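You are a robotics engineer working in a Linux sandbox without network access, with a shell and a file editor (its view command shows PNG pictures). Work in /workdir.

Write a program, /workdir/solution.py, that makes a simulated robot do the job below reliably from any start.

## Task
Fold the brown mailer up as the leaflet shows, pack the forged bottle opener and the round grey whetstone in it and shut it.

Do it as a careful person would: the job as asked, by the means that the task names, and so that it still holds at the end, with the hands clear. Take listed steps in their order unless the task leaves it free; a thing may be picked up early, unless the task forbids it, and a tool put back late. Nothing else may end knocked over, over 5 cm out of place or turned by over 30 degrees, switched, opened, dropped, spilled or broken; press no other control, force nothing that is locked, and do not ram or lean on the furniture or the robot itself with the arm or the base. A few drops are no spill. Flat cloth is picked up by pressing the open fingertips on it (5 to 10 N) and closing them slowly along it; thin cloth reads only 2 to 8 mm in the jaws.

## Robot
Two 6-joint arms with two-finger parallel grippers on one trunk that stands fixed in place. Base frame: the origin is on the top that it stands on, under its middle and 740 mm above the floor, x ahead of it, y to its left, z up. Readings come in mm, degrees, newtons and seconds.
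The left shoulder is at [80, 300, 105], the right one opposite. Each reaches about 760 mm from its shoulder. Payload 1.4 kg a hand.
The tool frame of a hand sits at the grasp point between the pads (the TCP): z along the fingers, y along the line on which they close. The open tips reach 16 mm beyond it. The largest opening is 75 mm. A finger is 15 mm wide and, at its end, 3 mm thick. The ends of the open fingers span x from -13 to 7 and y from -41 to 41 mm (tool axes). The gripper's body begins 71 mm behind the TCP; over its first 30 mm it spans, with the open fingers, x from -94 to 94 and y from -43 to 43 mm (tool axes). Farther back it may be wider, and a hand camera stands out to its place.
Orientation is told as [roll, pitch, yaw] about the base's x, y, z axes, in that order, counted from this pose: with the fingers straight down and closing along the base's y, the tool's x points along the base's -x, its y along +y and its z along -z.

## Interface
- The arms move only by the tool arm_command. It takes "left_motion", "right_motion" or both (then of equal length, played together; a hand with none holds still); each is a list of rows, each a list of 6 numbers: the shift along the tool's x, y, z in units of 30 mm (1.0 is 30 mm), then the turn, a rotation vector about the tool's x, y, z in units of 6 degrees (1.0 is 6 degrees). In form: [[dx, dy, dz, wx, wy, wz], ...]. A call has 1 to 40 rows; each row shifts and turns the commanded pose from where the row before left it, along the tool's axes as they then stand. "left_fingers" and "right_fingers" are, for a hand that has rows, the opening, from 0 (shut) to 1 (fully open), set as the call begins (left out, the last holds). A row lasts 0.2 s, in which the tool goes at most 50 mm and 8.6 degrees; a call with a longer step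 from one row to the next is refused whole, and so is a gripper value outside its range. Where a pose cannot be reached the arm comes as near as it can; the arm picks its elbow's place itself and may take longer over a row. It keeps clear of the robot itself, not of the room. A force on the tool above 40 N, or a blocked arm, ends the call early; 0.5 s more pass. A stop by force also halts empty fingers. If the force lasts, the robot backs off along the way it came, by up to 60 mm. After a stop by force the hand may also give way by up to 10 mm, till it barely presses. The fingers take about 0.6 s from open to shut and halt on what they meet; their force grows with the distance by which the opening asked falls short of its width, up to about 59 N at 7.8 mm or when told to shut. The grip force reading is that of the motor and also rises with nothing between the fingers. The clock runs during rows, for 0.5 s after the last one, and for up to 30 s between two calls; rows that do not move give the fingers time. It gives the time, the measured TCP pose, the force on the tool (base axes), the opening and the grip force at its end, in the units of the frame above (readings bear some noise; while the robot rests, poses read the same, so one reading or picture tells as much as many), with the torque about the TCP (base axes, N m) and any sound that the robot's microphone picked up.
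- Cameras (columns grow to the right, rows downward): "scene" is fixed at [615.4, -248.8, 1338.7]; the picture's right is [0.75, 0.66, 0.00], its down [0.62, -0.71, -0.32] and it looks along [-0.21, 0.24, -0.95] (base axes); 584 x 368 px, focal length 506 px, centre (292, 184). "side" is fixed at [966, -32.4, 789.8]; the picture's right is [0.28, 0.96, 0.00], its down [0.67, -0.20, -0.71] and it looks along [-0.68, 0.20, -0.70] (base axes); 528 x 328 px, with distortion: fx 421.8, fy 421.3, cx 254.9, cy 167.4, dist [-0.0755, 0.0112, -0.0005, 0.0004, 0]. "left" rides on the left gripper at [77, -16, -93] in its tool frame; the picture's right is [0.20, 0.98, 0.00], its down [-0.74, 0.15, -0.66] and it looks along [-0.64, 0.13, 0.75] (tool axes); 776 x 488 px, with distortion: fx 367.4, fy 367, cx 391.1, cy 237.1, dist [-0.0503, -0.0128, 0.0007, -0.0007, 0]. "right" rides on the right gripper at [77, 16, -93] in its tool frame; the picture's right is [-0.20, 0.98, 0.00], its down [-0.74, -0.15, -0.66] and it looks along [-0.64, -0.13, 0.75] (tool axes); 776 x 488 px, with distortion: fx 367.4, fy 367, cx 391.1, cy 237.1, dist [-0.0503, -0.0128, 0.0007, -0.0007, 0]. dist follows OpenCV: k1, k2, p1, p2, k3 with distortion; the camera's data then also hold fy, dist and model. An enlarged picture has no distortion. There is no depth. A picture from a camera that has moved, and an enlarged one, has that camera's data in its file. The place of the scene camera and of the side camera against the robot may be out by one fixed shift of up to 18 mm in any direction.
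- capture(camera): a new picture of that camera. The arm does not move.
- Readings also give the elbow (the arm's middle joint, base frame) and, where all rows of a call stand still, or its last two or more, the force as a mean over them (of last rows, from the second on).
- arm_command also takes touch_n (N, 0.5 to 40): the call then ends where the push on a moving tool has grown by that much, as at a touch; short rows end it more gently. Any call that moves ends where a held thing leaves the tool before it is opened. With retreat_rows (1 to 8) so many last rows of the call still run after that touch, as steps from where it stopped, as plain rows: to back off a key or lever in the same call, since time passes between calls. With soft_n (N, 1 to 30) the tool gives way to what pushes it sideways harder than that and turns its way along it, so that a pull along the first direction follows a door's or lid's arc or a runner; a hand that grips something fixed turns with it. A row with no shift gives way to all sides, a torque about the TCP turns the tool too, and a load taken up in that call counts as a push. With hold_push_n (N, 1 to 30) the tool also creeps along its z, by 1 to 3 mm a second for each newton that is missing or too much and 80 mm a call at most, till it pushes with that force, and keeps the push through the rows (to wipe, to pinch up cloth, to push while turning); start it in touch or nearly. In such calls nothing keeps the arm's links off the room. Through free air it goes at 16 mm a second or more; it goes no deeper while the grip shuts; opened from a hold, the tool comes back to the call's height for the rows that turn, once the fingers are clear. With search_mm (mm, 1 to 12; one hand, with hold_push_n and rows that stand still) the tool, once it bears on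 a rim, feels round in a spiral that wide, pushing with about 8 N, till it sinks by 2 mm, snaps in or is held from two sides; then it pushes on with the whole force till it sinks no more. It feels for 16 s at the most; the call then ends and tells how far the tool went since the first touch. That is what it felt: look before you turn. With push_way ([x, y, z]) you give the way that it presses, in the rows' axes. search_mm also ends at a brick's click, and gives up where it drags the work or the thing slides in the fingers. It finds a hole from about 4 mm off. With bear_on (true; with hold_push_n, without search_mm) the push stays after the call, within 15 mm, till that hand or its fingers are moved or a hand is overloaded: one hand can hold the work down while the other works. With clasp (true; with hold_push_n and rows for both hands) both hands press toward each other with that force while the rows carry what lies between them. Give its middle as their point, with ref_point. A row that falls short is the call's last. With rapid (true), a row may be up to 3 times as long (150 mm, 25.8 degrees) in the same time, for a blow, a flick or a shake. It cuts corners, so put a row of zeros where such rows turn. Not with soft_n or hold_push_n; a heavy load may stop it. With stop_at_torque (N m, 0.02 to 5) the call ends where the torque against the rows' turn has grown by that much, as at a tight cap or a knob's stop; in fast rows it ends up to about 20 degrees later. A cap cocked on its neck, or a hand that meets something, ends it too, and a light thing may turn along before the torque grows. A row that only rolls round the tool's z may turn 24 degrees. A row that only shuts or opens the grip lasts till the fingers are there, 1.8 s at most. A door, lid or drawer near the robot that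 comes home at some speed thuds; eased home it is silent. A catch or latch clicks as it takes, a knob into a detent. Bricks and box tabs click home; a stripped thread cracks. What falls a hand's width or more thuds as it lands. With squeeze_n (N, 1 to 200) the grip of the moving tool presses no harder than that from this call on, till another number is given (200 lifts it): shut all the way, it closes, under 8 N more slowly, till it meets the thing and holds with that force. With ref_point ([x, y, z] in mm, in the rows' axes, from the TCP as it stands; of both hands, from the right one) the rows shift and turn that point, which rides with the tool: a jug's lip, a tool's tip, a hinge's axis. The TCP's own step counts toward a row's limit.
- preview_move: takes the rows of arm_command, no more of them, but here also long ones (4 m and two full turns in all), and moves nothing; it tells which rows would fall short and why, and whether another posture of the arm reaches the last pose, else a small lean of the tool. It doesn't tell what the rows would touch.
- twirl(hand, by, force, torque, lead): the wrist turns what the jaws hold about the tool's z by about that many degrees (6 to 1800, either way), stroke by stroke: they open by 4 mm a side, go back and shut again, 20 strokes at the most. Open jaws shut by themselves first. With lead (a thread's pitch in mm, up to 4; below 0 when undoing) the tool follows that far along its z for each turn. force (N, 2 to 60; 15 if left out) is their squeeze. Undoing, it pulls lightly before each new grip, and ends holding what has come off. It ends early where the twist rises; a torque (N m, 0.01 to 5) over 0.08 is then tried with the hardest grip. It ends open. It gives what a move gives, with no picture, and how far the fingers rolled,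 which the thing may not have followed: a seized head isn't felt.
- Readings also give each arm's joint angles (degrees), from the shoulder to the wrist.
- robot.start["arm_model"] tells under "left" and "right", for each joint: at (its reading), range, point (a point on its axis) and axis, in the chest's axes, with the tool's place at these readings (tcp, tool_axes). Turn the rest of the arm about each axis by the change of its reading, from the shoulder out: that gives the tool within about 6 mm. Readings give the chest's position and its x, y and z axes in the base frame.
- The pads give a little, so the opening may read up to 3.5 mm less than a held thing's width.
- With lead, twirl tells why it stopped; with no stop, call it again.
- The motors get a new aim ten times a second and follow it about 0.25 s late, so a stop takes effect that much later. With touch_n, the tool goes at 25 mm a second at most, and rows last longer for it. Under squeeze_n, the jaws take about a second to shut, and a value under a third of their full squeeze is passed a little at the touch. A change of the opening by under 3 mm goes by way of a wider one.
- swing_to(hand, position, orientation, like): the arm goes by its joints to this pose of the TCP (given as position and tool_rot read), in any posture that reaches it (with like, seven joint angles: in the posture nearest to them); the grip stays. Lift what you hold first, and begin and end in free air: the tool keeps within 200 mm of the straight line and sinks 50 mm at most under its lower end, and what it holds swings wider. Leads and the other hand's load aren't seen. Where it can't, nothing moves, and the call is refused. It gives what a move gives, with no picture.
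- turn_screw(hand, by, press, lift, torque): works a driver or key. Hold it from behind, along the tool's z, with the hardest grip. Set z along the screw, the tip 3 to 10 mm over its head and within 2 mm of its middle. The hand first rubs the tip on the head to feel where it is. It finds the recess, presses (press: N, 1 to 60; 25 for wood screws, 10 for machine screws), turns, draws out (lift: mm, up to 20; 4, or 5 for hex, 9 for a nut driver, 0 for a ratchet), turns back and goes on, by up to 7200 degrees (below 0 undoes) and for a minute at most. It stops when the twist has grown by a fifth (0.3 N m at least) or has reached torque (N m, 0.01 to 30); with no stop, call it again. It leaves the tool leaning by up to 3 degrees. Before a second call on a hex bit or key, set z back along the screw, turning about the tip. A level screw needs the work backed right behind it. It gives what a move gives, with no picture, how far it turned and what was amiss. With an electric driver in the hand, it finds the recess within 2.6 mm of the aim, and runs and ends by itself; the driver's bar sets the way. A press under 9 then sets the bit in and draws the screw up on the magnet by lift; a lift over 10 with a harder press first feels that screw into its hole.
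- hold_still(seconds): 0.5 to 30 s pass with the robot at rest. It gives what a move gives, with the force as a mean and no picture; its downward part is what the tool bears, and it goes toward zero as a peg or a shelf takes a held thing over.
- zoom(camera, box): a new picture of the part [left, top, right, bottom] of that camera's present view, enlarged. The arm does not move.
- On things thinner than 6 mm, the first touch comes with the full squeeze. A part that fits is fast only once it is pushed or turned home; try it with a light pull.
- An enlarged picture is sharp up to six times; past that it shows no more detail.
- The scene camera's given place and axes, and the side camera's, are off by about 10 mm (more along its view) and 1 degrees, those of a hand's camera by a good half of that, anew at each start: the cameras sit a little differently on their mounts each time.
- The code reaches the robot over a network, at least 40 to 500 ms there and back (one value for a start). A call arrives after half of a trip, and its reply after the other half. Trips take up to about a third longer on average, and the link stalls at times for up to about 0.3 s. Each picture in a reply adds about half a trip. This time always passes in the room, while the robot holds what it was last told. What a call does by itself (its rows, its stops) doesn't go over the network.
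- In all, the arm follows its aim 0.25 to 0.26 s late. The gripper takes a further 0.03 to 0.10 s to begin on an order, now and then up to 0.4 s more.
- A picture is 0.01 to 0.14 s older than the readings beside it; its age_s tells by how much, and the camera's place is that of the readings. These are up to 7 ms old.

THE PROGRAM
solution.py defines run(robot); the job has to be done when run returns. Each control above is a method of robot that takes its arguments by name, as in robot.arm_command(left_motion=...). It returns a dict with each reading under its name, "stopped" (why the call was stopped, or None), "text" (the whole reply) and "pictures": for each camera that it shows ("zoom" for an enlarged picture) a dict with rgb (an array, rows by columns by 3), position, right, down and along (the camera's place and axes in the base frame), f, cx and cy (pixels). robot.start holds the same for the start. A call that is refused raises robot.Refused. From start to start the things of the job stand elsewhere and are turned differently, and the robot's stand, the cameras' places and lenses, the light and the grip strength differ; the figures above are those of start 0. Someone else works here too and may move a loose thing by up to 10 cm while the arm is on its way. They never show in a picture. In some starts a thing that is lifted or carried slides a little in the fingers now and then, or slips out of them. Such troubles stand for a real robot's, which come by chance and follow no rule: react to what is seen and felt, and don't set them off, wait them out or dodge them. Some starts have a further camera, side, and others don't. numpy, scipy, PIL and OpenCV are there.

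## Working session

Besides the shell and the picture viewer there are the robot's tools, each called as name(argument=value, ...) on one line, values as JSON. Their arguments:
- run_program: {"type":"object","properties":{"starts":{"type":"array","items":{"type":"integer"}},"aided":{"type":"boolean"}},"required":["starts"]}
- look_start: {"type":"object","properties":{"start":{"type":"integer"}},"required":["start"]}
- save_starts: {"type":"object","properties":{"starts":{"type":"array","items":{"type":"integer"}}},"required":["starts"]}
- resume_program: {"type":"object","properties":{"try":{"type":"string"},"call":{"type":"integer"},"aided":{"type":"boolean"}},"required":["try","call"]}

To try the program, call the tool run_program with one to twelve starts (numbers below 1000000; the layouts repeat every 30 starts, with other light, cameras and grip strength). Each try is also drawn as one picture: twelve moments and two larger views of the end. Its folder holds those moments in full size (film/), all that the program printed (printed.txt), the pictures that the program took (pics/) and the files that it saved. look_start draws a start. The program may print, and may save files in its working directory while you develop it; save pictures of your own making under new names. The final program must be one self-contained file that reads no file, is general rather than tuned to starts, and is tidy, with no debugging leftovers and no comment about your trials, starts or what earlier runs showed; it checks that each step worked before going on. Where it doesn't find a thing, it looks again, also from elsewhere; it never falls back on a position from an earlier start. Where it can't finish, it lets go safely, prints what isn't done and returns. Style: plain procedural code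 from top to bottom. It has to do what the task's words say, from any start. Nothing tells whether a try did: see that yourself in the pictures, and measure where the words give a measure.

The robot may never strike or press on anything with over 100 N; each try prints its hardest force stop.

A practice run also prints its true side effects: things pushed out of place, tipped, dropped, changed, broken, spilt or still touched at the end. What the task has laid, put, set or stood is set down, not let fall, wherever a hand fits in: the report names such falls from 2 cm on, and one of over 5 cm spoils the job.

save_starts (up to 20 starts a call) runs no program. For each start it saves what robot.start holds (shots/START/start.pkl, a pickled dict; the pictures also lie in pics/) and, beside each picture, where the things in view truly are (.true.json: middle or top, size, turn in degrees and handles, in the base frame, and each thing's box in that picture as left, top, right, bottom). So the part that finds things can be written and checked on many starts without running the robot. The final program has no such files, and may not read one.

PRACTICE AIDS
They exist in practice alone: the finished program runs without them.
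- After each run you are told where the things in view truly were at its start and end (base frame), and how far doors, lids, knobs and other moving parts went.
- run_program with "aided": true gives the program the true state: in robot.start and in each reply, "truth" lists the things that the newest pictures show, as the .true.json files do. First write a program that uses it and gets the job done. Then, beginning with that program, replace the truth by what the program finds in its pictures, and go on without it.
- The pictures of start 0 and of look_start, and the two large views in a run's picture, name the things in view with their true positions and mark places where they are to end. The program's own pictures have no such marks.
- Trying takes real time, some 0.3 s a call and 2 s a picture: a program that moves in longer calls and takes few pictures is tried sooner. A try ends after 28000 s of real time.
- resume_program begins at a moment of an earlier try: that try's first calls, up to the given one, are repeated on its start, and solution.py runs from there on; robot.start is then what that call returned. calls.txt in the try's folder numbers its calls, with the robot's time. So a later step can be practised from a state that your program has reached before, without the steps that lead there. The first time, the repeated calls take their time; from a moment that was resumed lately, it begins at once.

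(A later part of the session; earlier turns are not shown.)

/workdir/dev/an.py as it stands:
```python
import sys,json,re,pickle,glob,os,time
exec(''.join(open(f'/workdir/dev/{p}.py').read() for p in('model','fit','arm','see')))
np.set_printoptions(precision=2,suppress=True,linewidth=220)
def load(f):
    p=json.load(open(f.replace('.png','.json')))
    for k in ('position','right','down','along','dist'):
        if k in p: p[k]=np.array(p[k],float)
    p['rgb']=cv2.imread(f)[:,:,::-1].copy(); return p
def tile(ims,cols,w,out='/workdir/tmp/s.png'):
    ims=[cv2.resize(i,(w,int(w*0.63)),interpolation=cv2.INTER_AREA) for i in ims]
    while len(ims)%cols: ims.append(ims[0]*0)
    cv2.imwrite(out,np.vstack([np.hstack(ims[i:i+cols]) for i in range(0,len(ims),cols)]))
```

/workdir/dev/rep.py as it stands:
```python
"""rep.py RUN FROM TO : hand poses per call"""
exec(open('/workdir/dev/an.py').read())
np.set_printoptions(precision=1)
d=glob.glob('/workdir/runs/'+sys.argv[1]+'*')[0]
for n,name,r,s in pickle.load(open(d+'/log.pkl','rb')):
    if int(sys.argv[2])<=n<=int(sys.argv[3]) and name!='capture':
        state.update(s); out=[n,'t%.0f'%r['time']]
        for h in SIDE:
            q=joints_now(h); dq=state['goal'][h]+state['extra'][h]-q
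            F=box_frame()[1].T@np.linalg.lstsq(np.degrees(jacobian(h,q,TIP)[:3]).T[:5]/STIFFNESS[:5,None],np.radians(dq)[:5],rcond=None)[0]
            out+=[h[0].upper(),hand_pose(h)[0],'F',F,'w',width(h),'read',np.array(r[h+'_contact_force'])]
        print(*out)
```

```bash
cd /workdir; for d in runs/029*; do echo $d; cut -c1-230 $d/log.txt | grep -v '^  *[~^]' | grep -v 'look.*good'; done
```

```text
runs/029_start17
slid #13 t21 | box [259  -7  69] 2.0 0 
slid #24 t38 | box [250 -50  18] 2.0 0 
slid #33 t52 | box [230 -42 -19] 2.0 0 
slid #42 t66 | box [204 -25 -53] 2.0 0 
slid #51 t78 | box [191  -1 -87] 2.0 0 
slid #60 t90 | box [227   5 -89] 2.0 0 
MARK placed 61
TRY back (-2.6, 18, 11, 18) [2.8, 0.5] 70.4 9.1 70.4 8.6 [3.1, 1.2] 55.3 => 0
TRY back (-4.5, 18, 11, 18) [7.7, 2.2] 50.6 0.5 50.6 0.1 [3.8, 3.1] 50.3 => 0
TRY back (-3.5, 10, 11, 22) [3.7, -1.0] 70.8 7.9 70.8 7.5 [2.9, -1.1] 69.6 => 12
TRY back (-3.5, 24, 16, 24) [1.2, -3.8] 71.6 14.6 71.6 15.0 [2.4, -1.6] 70.5 => 13
TRY back (-1.5, 18, 11, 18) [2.9, 1.0] 69.7 13.5 69.6 13.4 [3.3, 2.0] 69.2 => 10
TRY back (-3.5, 20, 8, 20) [2.6, -2.1] 69.3 10.2 69.3 10.3 [3.0, -0.9] 68.9 => 9
TRY front (-2.6, 18, 11, 18) [1.2, -1.1] 69.1 7.9 69.1 7.7 [1.0, -1.0] 68.3 => 11
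TRY front (-4.5, 18, 11, 18) [1.1, -2.0] 66.1 10.0 66.1 10.2 [0.1, -2.1] 65.3 => 12
TRY front (-3.5, 10, 11, 22) [2.5, -0.9] 64.9 7.7 64.9 7.8 [0.4, -1.6] 64.3 => 12
TRY front (-3.5, 24, 16, 24) [-2.2, -4.3] 67.9 13.9 67.9 13.6 [-1.6, -3.4] 67.1 => 12
TRY front (-1.5, 18, 11, 18) [1.0, -0.5] 70.1 13.7 70.1 13.8 [1.1, -0.6] 69.5 => 11
   REMARK 169 ['stops so far: 1, the hardest at 40 N', 'stopped in row 3 (right hand): the force on the tool passed its limit at 40 N (the readings are from after the stop); the commanded pose is now the measured one']
Traceback (most recent call last):
  File "solution.py", line 954, in run
    trial()
  File "solution.py", line 946, in trial
    for i,p in enumerate(P): once('right',['front'],np.array([40,-52.5,0]),-Y,58.6,X,10,*p,peak=12,first=i==0)
  File "solution.py", line 933, in once
    move(hand, [rolled(start, span, 0, push)], 50, rest=6, squeeze_n=squeeze); o+=[width(hand),state['reply'][hand+'_grip_force']]
  File "solution.py", line 435, in move
    play({hand: trace(hand, waypoints, step, turn)}, None if opening is None else {hand: opening}, rest, **options)
  File "solution.py", line 430, in play
    raise Stuck("a move was stopped: %s" % (reply["stopped"] or "out of reach"))
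<run_path>.Stuck: a move was stopped: stopped in row 3 (right hand): the force on the tool passed its limit at 40 N (the readings are from after the stop); the commanded pose is now the measured one

runs/029_start21
   look left 13 FAILED
slid #15 t20 | box [261 -31 109] 2.0 0 
slid #24 t31 | box [271   1 111] 2.0 0 
slid #35 t46 | box [255  53 163] 2.0 0 
slid #44 t58 | box [ 237   51 -162] 2.0 0 
slid #53 t70 | box [ 213   34 -131] 2.0 0 
slid #62 t81 | box [196   9 -91] 2.0 0 
slid #71 t92 | box [226   1 -89] 2.0 0 
MARK placed 72
TRY back (-2.6, 18, 11, 18) [3.1, 0.6] 68.7 9.7 68.7 9.9 [3.0, 1.4] 50.9 => 0
TRY back (-4.5, 18, 11, 18) [7.3, 1.4] 53.5 0.2 50.2 0.1 [3.7, 3.1] 50.0 => 0
TRY back (-3.5, 10, 11, 22) [3.7, -1.4] 55.3 5.4 51.2 6.5 [2.4, 1.3] 51.4 => 14
   look right 103 FAILED
TRY back (-3.5, 24, 16, 24) [1.3, -2.7] 73.6 12.9 73.6 13.1 [2.3, -0.2] 51.5 => 1
TRY back (-1.5, 18, 11, 18) [3.1, 2.1] 67.1 7.3 67.1 7.7 [3.0, 1.9] 64.4 => 9
TRY back (-3.5, 20, 8, 20) [2.8, -0.3] 69.5 4.5 67.5 11.4 [2.6, 0.5] 67.3 => 10
TRY front (-2.6, 18, 11, 18) [1.9, 0.0] 69.6 13.5 69.6 13.3 [1.9, 0.2] 69.4 => 11
TRY front (-4.5, 18, 11, 18) [1.8, -0.2] 66.7 8.8 66.7 9.3 [1.7, -0.1] 66.0 => 12
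TRY front (-3.5, 10, 11, 22) [3.2, 0.1] 63.4 6.7 63.4 7.7 [-0.1, -1.3] 60.0 => 12
TRY front (-3.5, 24, 16, 24) [-2.7, -3.7] 66.7 11.5 66.6 11.7 [-1.0, -2.4] 66.0 => 11
TRY front (-1.5, 18, 11, 18) [1.3, 1.0] 68.1 13.4 68.1 12.7 [1.5, 1.2] 54.1 => 0
TRY front (-3.5, 20, 8, 20) [3.3, -0.6] 50.8 3.9 50.6 3.0 [2.0, 2.2] 49.7 => 0
runs/029_start26
slid #13 t17 | box [257 -10  56] 2.0 0 
slid #24 t30 | box [248 -43  13] 2.0 0 
slid #33 t41 | box [227 -39 -25] 2.0 0 
slid #42 t50 | box [209 -23 -57] 2.0 0 
slid #51 t60 | box [195   0 -89] 2.0 0 
slid #60 t68 | box [230   4 -91] 2.0 0 
MARK placed 61
TRY back (-2.6, 18, 11, 18) [2.7, 0.2] 70.7 7.4 70.7 7.5 [2.7, 0.8] 68.4 => 11
TRY back (-4.5, 18, 11, 18) [2.2, -3.9] 74.7 13.1 74.7 12.8 [2.5, -3.0] 53.8 => 0
TRY back (-3.5, 10, 11, 22) [8.7, 3.0] 52.0 0.1 51.0 0.9 [2.9, 2.6] 50.3 => 0
TRY back (-3.5, 24, 16, 24) [0.7, -4.5] 70.3 14.2 70.3 14.9 [1.8, -2.3] 69.3 => 12
TRY back (-1.5, 18, 11, 18) [2.4, 0.5] 69.7 13.8 69.7 13.5 [3.1, 1.3] 69.2 => 10
TRY back (-3.5, 20, 8, 20) [2.1, -2.8] 70.0 6.3 70.0 6.1 [2.8, -1.2] 55.8 => 0
   REMARK 124 ['stops so far: 1, the hardest at 40 N', 'stopped in row 3 (right hand): the force on the tool passed its limit at 40 N (the readings are from after the stop); the commanded pose is now the measured one']
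Traceback (most recent call last):
  File "solution.py", line 954, in run
    trial()
  File "solution.py", line 946, in trial
    for i,p in enumerate(P): once('right',['front'],np.array([40,-52.5,0]),-Y,58.6,X,10,*p,peak=12,first=i==0)
  File "solution.py", line 933, in once
    move(hand, [rolled(start, span, 0, push)], 50, rest=6, squeeze_n=squeeze); o+=[width(hand),state['reply'][hand+'_grip_force']]
  File "solution.py", line 435, in move
    play({hand: trace(hand, waypoints, step, turn)}, None if opening is None else {hand: opening}, rest, **options)
  File "solution.py", line 430, in play
    raise Stuck("a move was stopped: %s" % (reply["stopped"] or "out of reach"))
<run_path>.Stuck: a move was stopped: stopped in row 3 (right hand): the force on the tool passed its limit at 40 N (the readings are from after the stop); the commanded pose is now the measured one

runs/029_start28
slid #13 t19 | box [275  13 113] 2.0 0 
slid #24 t36 | box [259  52 165] 2.0 0 
slid #33 t50 | box [ 230   45 -155] 2.0 0 
slid #42 t63 | box [ 206   26 -121] 2.0 0 
slid #51 t76 | box [196   3 -89] 2.0 0 
slid #60 t87 | box [232  -1 -89] 2.0 0 
MARK placed 61
TRY back (-2.6, 18, 11, 18) [2.4, -1.1] 70.5 7.7 70.5 8.0 [3.0, -0.3] 68.1 => 11
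TRY back (-4.5, 18, 11, 18) [2.4, -3.5] 70.3 14.2 70.3 14.3 [2.8, -2.5] 69.4 => 15
TRY back (-3.5, 10, 11, 22) [3.4, -1.3] 68.0 7.2 67.6 7.6 [2.9, -0.6] 66.2 => 10
TRY back (-3.5, 24, 16, 24) [0.7, -4.5] 70.8 14.8 70.8 14.8 [1.5, -2.9] 68.8 => 10
TRY back (-1.5, 18, 11, 18) [2.8, 0.7] 72.5 14.8 72.4 14.7 [3.4, 1.7] 51.5 => 0
TRY back (-3.5, 20, 8, 20) [5.9, 1.0] 51.0 3.1 51.0 2.5 [3.4, 3.4] 50.1 => 0
TRY front (-2.6, 18, 11, 18) [1.5, -1.2] 69.3 13.9 69.3 13.7 [1.3, -1.0] 69.4 => 11
TRY front (-4.5, 18, 11, 18) [0.7, -2.2] 67.2 8.5 67.1 7.6 [1.0, -1.7] 65.2 => 12
TRY front (-3.5, 10, 11, 22) [2.9, -1.1] 65.9 8.3 65.9 8.3 [0.4, -2.0] 63.9 => 12
   REMARK 151 ['stops so far: 1, the hardest at 40 N', 'stopped in row 4 (right hand): the force on the tool passed its limit at 40 N (the readings are from after the stop); the commanded pose is now the measured one']
Traceback (most recent call last):
  File "solution.py", line 954, in run
    trial()
  File "solution.py", line 946, in trial
    for i,p in enumerate(P): once('right',['front'],np.array([40,-52.5,0]),-Y,58.6,X,10,*p,peak=12,first=i==0)
  File "solution.py", line 933, in once
    move(hand, [rolled(start, span, 0, push)], 50, rest=6, squeeze_n=squeeze); o+=[width(hand),state['reply'][hand+'_grip_force']]
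  File "solution.py", line 435, in move
    play({hand: trace(hand, waypoints, step, turn)}, None if opening is None else {hand: opening}, rest, **options)
  File "solution.py", line 430, in play
    raise Stuck("a move was stopped: %s" % (reply["stopped"] or "out of reach"))
<run_path>.Stuck: a move was stopped: stopped in row 4 (right hand): the force on the tool passed its limit at 40 N (the readings are from after the stop); the commanded pose is now the measured one
```

```bash
cd /workdir; python3 dev/rep.py 029_start26 120 124 | sed 's/ L .* R / R /'; python3 dev/rep.py 029_start28 140 151 | sed 's/ L .* R / R /'; python3 dev/rep.py 029_start21 73 96 | sed 's/ L .* R / R /'; grep look runs/029_start21/log.txt | sed -n 22,34p | cut -c1-200
```

```text
121 t152 R [ 41.7 -78.7   5.7] F [0.2 0.1 1.7] w 75.4 read [-0.5  0.2  0.4]
123 t153 R [ 42.3 -81.3   0.1] F [ -1.1  -2.6 -18.5] w 75.3 read [-0.6 -2.2 23.3]
124 t154 R [ 41.8 -77.7   2.2] F [ -1.5  -2.6 -20. ] w 67.1 read [-0.4  0.5  1.2]
141 t219 R [ 42.9 -80.    0.9] F [ -1.   -1.5 -11.5] w 74.6 read [ 2.4 -1.1 15.2]
142 t221 R [ 43.6 -79.5   0.3] F [ -1.   -1.1 -11.3] w 65.9 read [-1.9 -0.4 10.5]
143 t223 R [ 44.  -81.   -0.8] F [ -1.4  -3.5 -22.6] w 65.9 read [ 0.   0.6 23.2]
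144 t226 R [ 44.5 -80.4   4.1] F [ -1.2  -3.6 -20.6] w 63.9 read [-2.5  0.6 21.6]
145 t227 R [ 43.1 -81.4   2.2] F [ -0.6  -1.1 -10.6] w 63.4 read [-0.5  2.2 11.3]
146 t228 R [ 43.3 -85.5   2.7] F [ -0.6  -1.  -10.9] w 75.2 read [-0.1  1.4  9.4]
147 t230 R [ 46.6 -77.9  27.3] F [-0.2  0.  -0.6] w 75.3 read [-0.4 -0.1 -2. ]
148 t231 R [ 44.2 -79.9   7.5] F [-0.4  0.  -0.3] w 75.3 read [ 1.  -0.6  0.9]
150 t234 R [ 46.8 -84.8  -5. ] F [ -0.9  -4.2 -21.7] w 74.6 read [ 0.9  0.6 24.7]
151 t235 R [ 43.5 -78.6   0.2] F [ -1.6  -4.1 -25.1] w 68.8 read [-0.1  1.1  5.9]
73 t100 R [119.7  73.1  24.3] F [-0.3  0.4 -0.7] w 74.7 read [-0.4  0.2  0.3]
75 t101 R [114.3  74.2   6.3] F [-0.1  0.2  0.6] w 74.7 read [ 0.5 -1.5  0.6]
77 t103 R [116.   75.4   1.9] F [ -1.2   2.9 -19.9] w 74.5 read [-3.4 -1.3 21.2]
78 t105 R [115.7  75.8   2.2] F [ -1.    2.6 -19.6] w 68.7 read [ 1.  -0.1 19.9]
79 t107 R [115.7  75.7   2.2] F [ -1.    2.6 -19.6] w 68.7 read [ 2.  -0.5 19.6]
80 t109 R [114.9  66.4   7.8] F [ -0.4   3.7 -19.9] w 50.9 read [ 0.2 -0.7 19.5]
81 t110 R [115.3  68.6   3.8] F [ -1.2   2.2 -12.6] w 50.8 read [-4.5 -1.1 13.7]
82 t111 R [115.5  62.9   5. ] F [ -1.2   3.3 -14.4] w 74.0 read [-6.1 -0.4 14.4]
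83 t113 R [115.5  75.2  26.6] F [ 0.5  0.6 -0.6] w 74.6 read [ 0.2  0.4 -0.8]
84 t114 R [113.4  76.2   7.8] F [-0.7  0.  -1.1] w 74.6 read [ 0.3 -0.6  3.4]
86 t116 R [115.6  71.2   4.3] F [ -0.9   3.6 -22.2] w 73.9 read [-8.  -2.1 23.7]
87 t118 R [114.4  80.3   3.6] F [ -1.2   2.1 -20.2] w 53.5 read [-4.7 -1.9 20.6]
88 t120 R [114.1  81.4   3.4] F [ -1.2   1.9 -19.9] w 50.2 read [-2.1 -1.3 18.7]
89 t121 R [113.7  78.9   8.9] F [ -0.4   1.8 -17.2] w 50.0 read [ 2.9  0.3 15.8]
90 t123 R [113.9  81.2   4.7] F [ -1.1   1.1 -11.3] w 50.6 read [-0.3 -1.5 12.1]
91 t124 R [112.9  91.4   6.1] F [ -1.1   0.4 -10.9] w 74.8 read [ 0.6 -1.7 11.7]
92 t125 R [117.3  76.   26.4] F [-0.1 -0.1 -0.3] w 75.4 read [-0.1  0.5 -1. ]
93 t127 R [113.2  74.6   6.5] F [-0.3  0.2  0.1] w 75.4 read [-0.6 -1.3 -0.4]
95 t128 R [112.3  74.2   1.1] F [ -0.5   2.1 -11.5] w 75.4 read [ 1.4 -0.6 13.4]
96 t130 R [111.7  79.1   3.8] F [ -0.7   1.1 -12. ] w 55.3 read [ 0.9 -1.6  8.8]
   look right 76 good 480 0.83 chg [-0.  -0.  -0.   0.2  0.1  0.1] box [223.7   4.4 -89.3] dq [-0.1  0.1  0.   0.4 -1.   0.1] 
   look right 85 good 479 0.84 chg [ 0.1 -0.  -1.5  0.2 -9.4  0.3] box [229.2   2.9 -87.7] dq [-0.  -0.   0.1  0.4 -1.   0.1] 
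   look right 94 good 479 0.82 chg [ 0.2 -0.1  0.   2.4  0.7  0.3] box [229.    5.1 -87.7] dq [-0.  -0.1  0.1  0.4 -0.9  0.1] 
   look right 103 FAILED
   look right 112 good 449 0.81 chg [-0.4 -0.1  1.1 -4.2  8.8 -0.6] box [222.4   1.7 -89. ] dq [-0.1  0.   0.1  0.5 -1.   0.2] 
   look right 121 good 460 0.80 chg [-0.1  0.1  0.1  0.2  0.7 -0.3] box [221.8   2.1 -89.1] dq [-0.1  0.1  0.1  0.5 -1.   0.2] 
   look right 131 good 363 0.85 chg [-0.1 -0.4 -0.1  0.3 -1.  -2.2] box [222.    1.8 -88.9] dq [-0.1  0.4  0.3  0.4 -1.   0.2] 
   look right 133 good 317 0.83 chg [ 0.  -0.1  0.1 -0.2 -0.4  0.1] box [222.1   1.7 -88.9] dq [ 0.   0.4  0.2  0.4 -1.   0.1] 
   look right 142 good 306 0.80 chg [-0.1 -0.  -0.3 -0.1 -1.9 -0.3] box [223.3   1.9 -88.6] dq [ 0.   0.5  0.3  0.4 -1.1  0.1] 
   look right 151 good 303 0.81 chg [ 0.1  0.  -0.  -0.2  0.9 -0.2] box [222.5   1.8 -88.6] dq [ 0.   0.5  0.3  0.4 -1.1  0.2] 
   look right 160 good 312 0.80 chg [ 0.   0.1 -0.3 -0.4 -2.9  0.1] box [225.1   2.1 -88.3] dq [ 0.1  0.5  0.3  0.4 -1.1  0.2] 
   look right 169 good 305 0.82 chg [ 0.1  0.1 -0.3 -0.4 -3.  -0.1] box [227.7   2.5 -87.9] dq [ 0.1  0.4  0.3  0.3 -1.1  0.1] 
   look right 178 good 314 0.82 chg [ 0.1  0.   0.6  1.2  9.3 -0. ] box [220.    2.2 -88.6] dq [-0.   0.4  0.3  0.3 -1.   0.2] 
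```

```bash
cd /workdir; ls dev; cat dev/model.py dev/fit.py
```

```text
an.py
arm.py
build.py
clear.py
dbg.py
dry.py
e1.py
e10.py
e11.py
e12.py
e13.py
e14.py
e15.py
e2.py
e3.py
e4.py
e5.py
e6.py
e7.py
e8.py
e9.py
find.py
fit.py
job.py
kin.py
last.sh
lib0.py
model.py
rep.py
see.py
selfc.py
selffit.py
sheet.py
sim.py
util.py
vt.py
import numpy as np
import cv2
from scipy.optimize import least_squares
from scipy.spatial.transform import Rotation


def spin(axis, degrees):
    """Rotation matrix about an axis."""
    axis = np.asarray(axis, float)
    return Rotation.from_rotvec(axis / np.linalg.norm(axis) * np.radians(degrees)).as_matrix()


def unit(v):
    v = np.asarray(v, float)
    return v / np.linalg.norm(v)


def mirrored(half):
    """A whole outline from its half on the +x side."""
    return half + [(-x, y) for x, y in reversed(half)]


# The mailer's cut, lying flat: x along the box, y toward the lid. A panel has a
# parent, a point on its crease, the way it lies from that crease, and an outline.
CARD = 3.0
PANELS = {
    "base": (None, (0, 0), (0, 1), mirrored([(98.3, -52.5), (98.3, 52.5)])),
    "front": ("base", (0, -52.5), (0, -1), mirrored([(95.2, -111.1), (95.2, -52.5)])),
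    "back": ("base", (0, 52.5), (0, 1), mirrored([(95.2, 52.5), (95.2, 111.4)])),
    "lid": ("back", (0, 111.4), (0, 1), mirrored([(87.6, 111.4), (87.6, 213.3)])),
    "tuck": ("lid", (0, 213.3), (0, 1), mirrored(
        [(82.4, 213.3), (82.4, 245), (80.4, 254), (74.5, 261.5), (61.5, 265.5)])),
}
EAR = [(95.2, 55.5), (139.7, 55.8), (142.9, 58.9), (142.9, 93.2), (118.2, 107.5), (95.2, 109)]
for tag, sx in (("+", 1), ("-", -1)):
    for name, parent, crease, outline in (
            ("front ear", "front", 95.2, [(x, -y) for x, y in reversed(EAR)]),
            ("back ear", "back", 95.2, EAR),
            ("outer", "base", 98.3, [(98.3, -53.4), (157.4, -53.5), (157.4, 53.5), (98.3, 53.4)]),
            ("top", "outer" + tag, 157.4, [(157.4, -49.6), (164.1, -49.3), (164.1, 49.3), (157.4, 49.6)]),
            ("inner", "top" + tag, 164.1, [(164.1, -49.3), (220.5, -46.5), (220.5, 46.5), (164.1, 49.3)]),
            ("wing", "lid", 87.6, [(87.6, 114), (96.5, 115.3), (111.4, 124.2), (124.8, 138.6),
                                   (136.6, 157.1), (136.7, 188.3), (87.6, 206.1)])):
        PANELS[name + tag] = (parent, (sx * crease, 0), (sx, 0), [(sx * x, y) for x, y in outline][::sx])
NAMES = list(PANELS)
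SLOTS = [[(sx * 89.2, sy * 16.5), (sx * 94, sy * 16.5), (sx * 94, sy * 38.5), (sx * 89.2, sy * 38.5)][::-sx * sy]
         for sx in (1, -1) for sy in (1, -1)]
NOTCH = [(-10.8 * np.cos(a), -111.1 + 10.8 * np.sin(a)) for a in np.linspace(0.1, np.pi - 0.1, 6)]


def panel_frames(folds):
    """Each panel's turn and shift from the flat cut, for fold angles in degrees."""
    turns, shifts = np.tile(np.eye(3), (len(NAMES), 1, 1)), np.zeros((len(NAMES), 3))
    for i, name in enumerate(NAMES[1:], 1):
        parent, (px, py), (dx, dy), _ = PANELS[name]
        j, a = NAMES.index(parent), np.radians(folds.get(name, 0.0))
        k = np.array([[0, 0, -dx], [0, 0, -dy], [dx, dy, 0.0]])
        turn = np.eye(3) + np.sin(a) * k + (1 - np.cos(a)) * k @ k
        pivot = np.array([px, py, CARD / 2])
        turns[i], shifts[i] = turns[j] @ turn, shifts[j] + turns[j] @ (pivot - turn @ pivot)
    return turns, shifts


def inside(name, xy, margin=0.0):
    """Which flat points lie within a panel's outline."""
    a = np.array(PANELS[name][3], float)
    e = np.roll(a, -1, 0) - a
    n = np.stack([e[:, 1], -e[:, 0]], 1) / np.linalg.norm(e, axis=1)[:, None]
    return np.all(xy @ n.T - np.sum(a * n, 1) < margin, axis=-1)


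def edge_samples(step):
    """Points along cut edges and creases: panel, place, outward normal, panel beyond a crease or -1."""
    rows = []
    loops = [(i, PANELS[name][3] + PANELS[name][3][:1]) for i, name in enumerate(NAMES)]
    loops += [(0, slot + slot[:1]) for slot in SLOTS] + [(1, NOTCH)]
    for i, loop in loops:
        for a, b in zip(np.array(loop[:-1], float), np.array(loop[1:], float)):
            length = np.linalg.norm(b - a)
            normal = np.array([b[1] - a[1], a[0] - b[0]]) / length
            count = int(round(length / step))
            for t in (np.arange(count) + 0.5) / max(count, 1):
                p = a + t * (b - a)
                beyond = [j for j, other in enumerate(NAMES) if j != i and inside(other, p + 0.7 * normal)]
                if NAMES[i] == "front" and loop is not NOTCH and p[1] < -110 and abs(p[0]) < 12:
                    continue
                if beyond and PANELS[NAMES[beyond[0]]][0] != NAMES[i]:
                    continue
                rows.append((i, *p, *normal, beyond[0] if beyond else -1))
    rows = np.array(rows)
    return rows[:, 0].astype(int), rows[:, 1:3], rows[:, 3:5], rows[:, 5].astype(int)


def project(pic, points):
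    """Pixels of points, and their depths."""
    d = (np.asarray(points, float) - pic["position"]) @ np.stack([pic["right"], pic["down"], pic["along"]], 1)
    z = np.maximum(d[..., 2], 1e-3)
    x, y = d[..., 0] / z, d[..., 1] / z
    if "dist" in pic:
        k1, k2, p1, p2, k3 = pic["dist"]
        r2 = np.minimum(x * x + y * y, 2.2)
        k = 1 + r2 * (k1 + r2 * (k2 + r2 * k3))
        x, y = x * k + 2 * p1 * x * y + p2 * (r2 + 2 * x * x), y * k + p1 * (r2 + 2 * y * y) + 2 * p2 * x * y
    return np.stack([pic["cx"] + pic["f"] * x, pic["cy"] + pic.get("fy", pic["f"]) * y], -1), d[..., 2]


def rays(pic, pixels):
    """Directions in which pixels look."""
    k = np.array([[pic["f"], 0, pic["cx"]], [0, pic.get("fy", pic["f"]), pic["cy"]], [0, 0, 1]], float)
    xy = cv2.undistortPoints(np.asarray(pixels, float).reshape(-1, 1, 2), k, np.asarray(pic.get("dist", np.zeros(5)), float))[:, 0]
    return xy[:, :1] * pic["right"] + xy[:, 1:] * pic["down"] + pic["along"]


def moved(pic, turn, shift, about):
    """The picture with its camera turned about a point and shifted."""
    out = dict(pic)
    out["position"] = about + turn @ (pic["position"] - about) + shift
    for key in ("right", "down", "along"):
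        out[key] = turn @ pic[key]
    return out


def sample(image, uv):
    """Values of an image at pixels of any shape."""
    flat = uv.reshape(-1, uv.shape[-2], 2).astype(np.float32)
    out = cv2.remap(image, flat[..., 0], flat[..., 1], cv2.INTER_LINEAR, borderMode=cv2.BORDER_REPLICATE)
    return out.reshape(uv.shape[:-1] + image.shape[2:])


def tint(rgb):
    """Log brightness and two log colour ratios."""
    g = np.log(rgb.astype(np.float32) + 6)
    return np.stack([g.mean(-1), g[..., 0] - g[..., 1], g[..., 1] - g[..., 2]], -1)


EDGES = edge_samples(4.0)


def hidden(eye, points, own, turns, shifts):
    """Which points (box frame) lie behind some panel other than their own."""
    out = np.zeros(len(points), bool)
    for i, name in enumerate(NAMES):
        e, p = (eye - shifts[i]) @ turns[i], (points - shifts[i]) @ turns[i]
        t = (CARD / 2 - e[2]) / np.where(np.abs(p[:, 2] - e[2]) < 1e-6, 1e-6, p[:, 2] - e[2])
        hit = e[:2] + t[:, None] * (p[:, :2] - e[:2])
        out |= (own != i) & (t > 0) & (t < 1) & inside(name, hit, 0.5) & (np.abs(p[:, 2] - CARD / 2) > 1.6)
    return out


def fit_view(pic, folds, loose, turn_sd, shift_sd, about, reaches=(40, 24, 12, 6, 4, 3), block=None):
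    """Fits a camera (given in the box's frame) and the loose folds {name: spread} to the edges in a picture."""
    panel, xy, normal, beyond = EDGES
    colour = tint(cv2.GaussianBlur(pic["rgb"], (0, 0), 0.8))
    height, width = colour.shape[:2]
    keys = list(loose)
    spread = np.concatenate([np.broadcast_to(turn_sd, 3), np.broadcast_to(shift_sd, 3), [loose[k] for k in keys]])
    x = np.zeros(len(spread))

    def state(x):
        turn = Rotation.from_rotvec(np.radians(x[:3])).as_matrix()
        return moved(pic, turn, x[3:6], about), {**folds, **{k: folds.get(k, 0) + d for k, d in zip(keys, x[6:])}}

    def place(x, flat, index):
        cam, f = state(x)
        turns, shifts = panel_frames(f)
        return project(cam, np.einsum("nij,nj->ni", turns[index], flat) + shifts[index])

    brown = None
    for reach in reaches:
        cam, f = state(x)
        turns, shifts = panel_frames(f)
        eyes = np.einsum("nji,nj->ni", turns, cam["position"] - shifts)
        face = np.where(eyes[:, 2] > CARD / 2, CARD, 0.0)
        flat = np.c_[xy, face[panel]]
        uv, depth = place(x, flat, panel)
        along = place(x, flat + np.c_[-normal[:, 1], normal[:, 0], 0 * depth], panel)[0] - uv
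        inward = place(x, flat - np.c_[normal, 0 * depth], panel)[0] - uv
        across = np.stack([along[:, 1], -along[:, 0]], 1) / (np.linalg.norm(along, axis=1)[:, None] + 1e-9)
        across *= -np.sign(np.sum(across * inward, 1))[:, None]
        scale = -np.sum(across * inward, 1)
        points = np.einsum("nij,nj->ni", turns[panel], flat) + shifts[panel]
        ok = (depth > 30) & (uv[:, 0] > 3) & (uv[:, 0] < width - 4) & (uv[:, 1] > 3) & (uv[:, 1] < height - 4)
        ok &= ~hidden(cam["position"], points, panel, turns, shifts) & (scale > 0.12 * pic["f"] / np.maximum(depth, 1))
        if block is not None:
            ok &= sample(block, uv[None])[0] == 0
        if ok.sum() < 12:
            return None
        index, flat, uv, across, scale, crease = panel[ok], flat[ok], uv[ok], across[ok], scale[ok], beyond[ok]
        steps = np.arange(-reach - 8, reach + 8.1, 1.0)
        line = sample(colour, uv[:, None] + across[:, None] * steps[None, :, None])
        if brown is None or reach < 20:
            within = sample(colour, (uv - across * np.minimum(8 * scale, 25)[:, None])[None])[0]
            warm = within[within[:, 1] > 0.02]
            if len(warm) < 8:
                return None
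            warm = warm[warm[:, 1] + warm[:, 2] >= np.percentile(warm[:, 1] + warm[:, 2], 40)]
            brown = np.median(warm, 0)
        like = np.clip(1.3 - np.hypot((line[..., 1] - brown[1]) / 0.16, (line[..., 2] - brown[2]) / 0.22), 0, 1)
        like *= np.clip((line[..., 0] - brown[0] + 1.3) / 0.4, 0, 1)
        n = 2 * reach + 1

        def mean(a, lo, hi):
            return np.mean([a[:, 8 + k:8 + k + n] for k in range(lo, hi + 1)], 0)

        wide = 7 if reach > 15 else 3
        card_in, card_out = mean(like, -wide, -1), mean(like, 1, wide)
        jump = mean(line, 1, 1) - mean(line, -1, -1)
        sharp = np.sqrt(jump[..., 0] ** 2 + 2 * jump[..., 1] ** 2 + 2 * jump[..., 2] ** 2)
        valley = np.minimum(mean(line[..., 0], -8, -5), mean(line[..., 0], 5, 8)) - mean(line[..., 0], -1, 1)
        bent = np.array([j >= 0 and abs(f.get(NAMES[j], 0)) > 20 for j in crease])
        cut = np.clip(card_in - card_out, 0, 1) if reach > 15 else np.minimum(sharp * 4, 1 + sharp / 4) * card_in
        score = np.where((crease < 0)[:, None], cut,
                         np.where(bent[:, None], np.minimum(sharp * 6, 1 + sharp / 4), np.clip(valley * 12, 0, 2)) * card_in * card_out)
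        offsets = steps[8:8 + n]
        best = np.argmax(score * np.exp(-0.5 * (offsets / reach) ** 2), 1)
        rows = np.arange(len(best))
        a, b, c = (score[rows, np.clip(best + k, 0, n - 1)] for k in (-1, 0, 1))
        found = offsets[best] + np.clip(0.5 * (a - c) / np.minimum(a - 2 * b + c, -1e-6), -0.5, 0.5)
        weight = np.clip((b - 0.2) / 0.5, 0, 1) * (best > 0) * (best < n - 1) * np.where(crease < 0, 1.0, 0.4)
        target = uv + across * found[:, None]
        for tight in (0.6, 0.35, 0.25):
            now = place(x, flat, index)[0]
            miss = np.sum((target - now) * across, 1)
            slope = np.stack([np.sum((place(x + 0.05 * e, flat, index)[0] - now) * across, 1) / 0.05 for e in np.eye(len(x))], 1)
            noise = max(tight * reach, 1.0)
            w = weight / (1 + (miss / noise) ** 2) ** 2 / (2.5 * noise) ** 2
            info = slope.T @ (slope * w[:, None]) + np.diag(1 / spread ** 2)
            x += np.linalg.solve(info, slope.T @ (w * miss) - x / spread ** 2)
    cam, f = state(x)
    good = (np.abs(miss) < 1.5) & (weight > 0.2)
    return {"camera": cam, "folds": f, "change": x, "cover": np.linalg.inv(info), "sd": np.sqrt(np.diag(np.linalg.inv(info))), "good": int(good.sum()),
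            "share": good.mean(), "seen": np.bincount(index, minlength=len(NAMES)),
            "hits": np.bincount(index[good], minlength=len(NAMES)), "marks": (now, good)}
```

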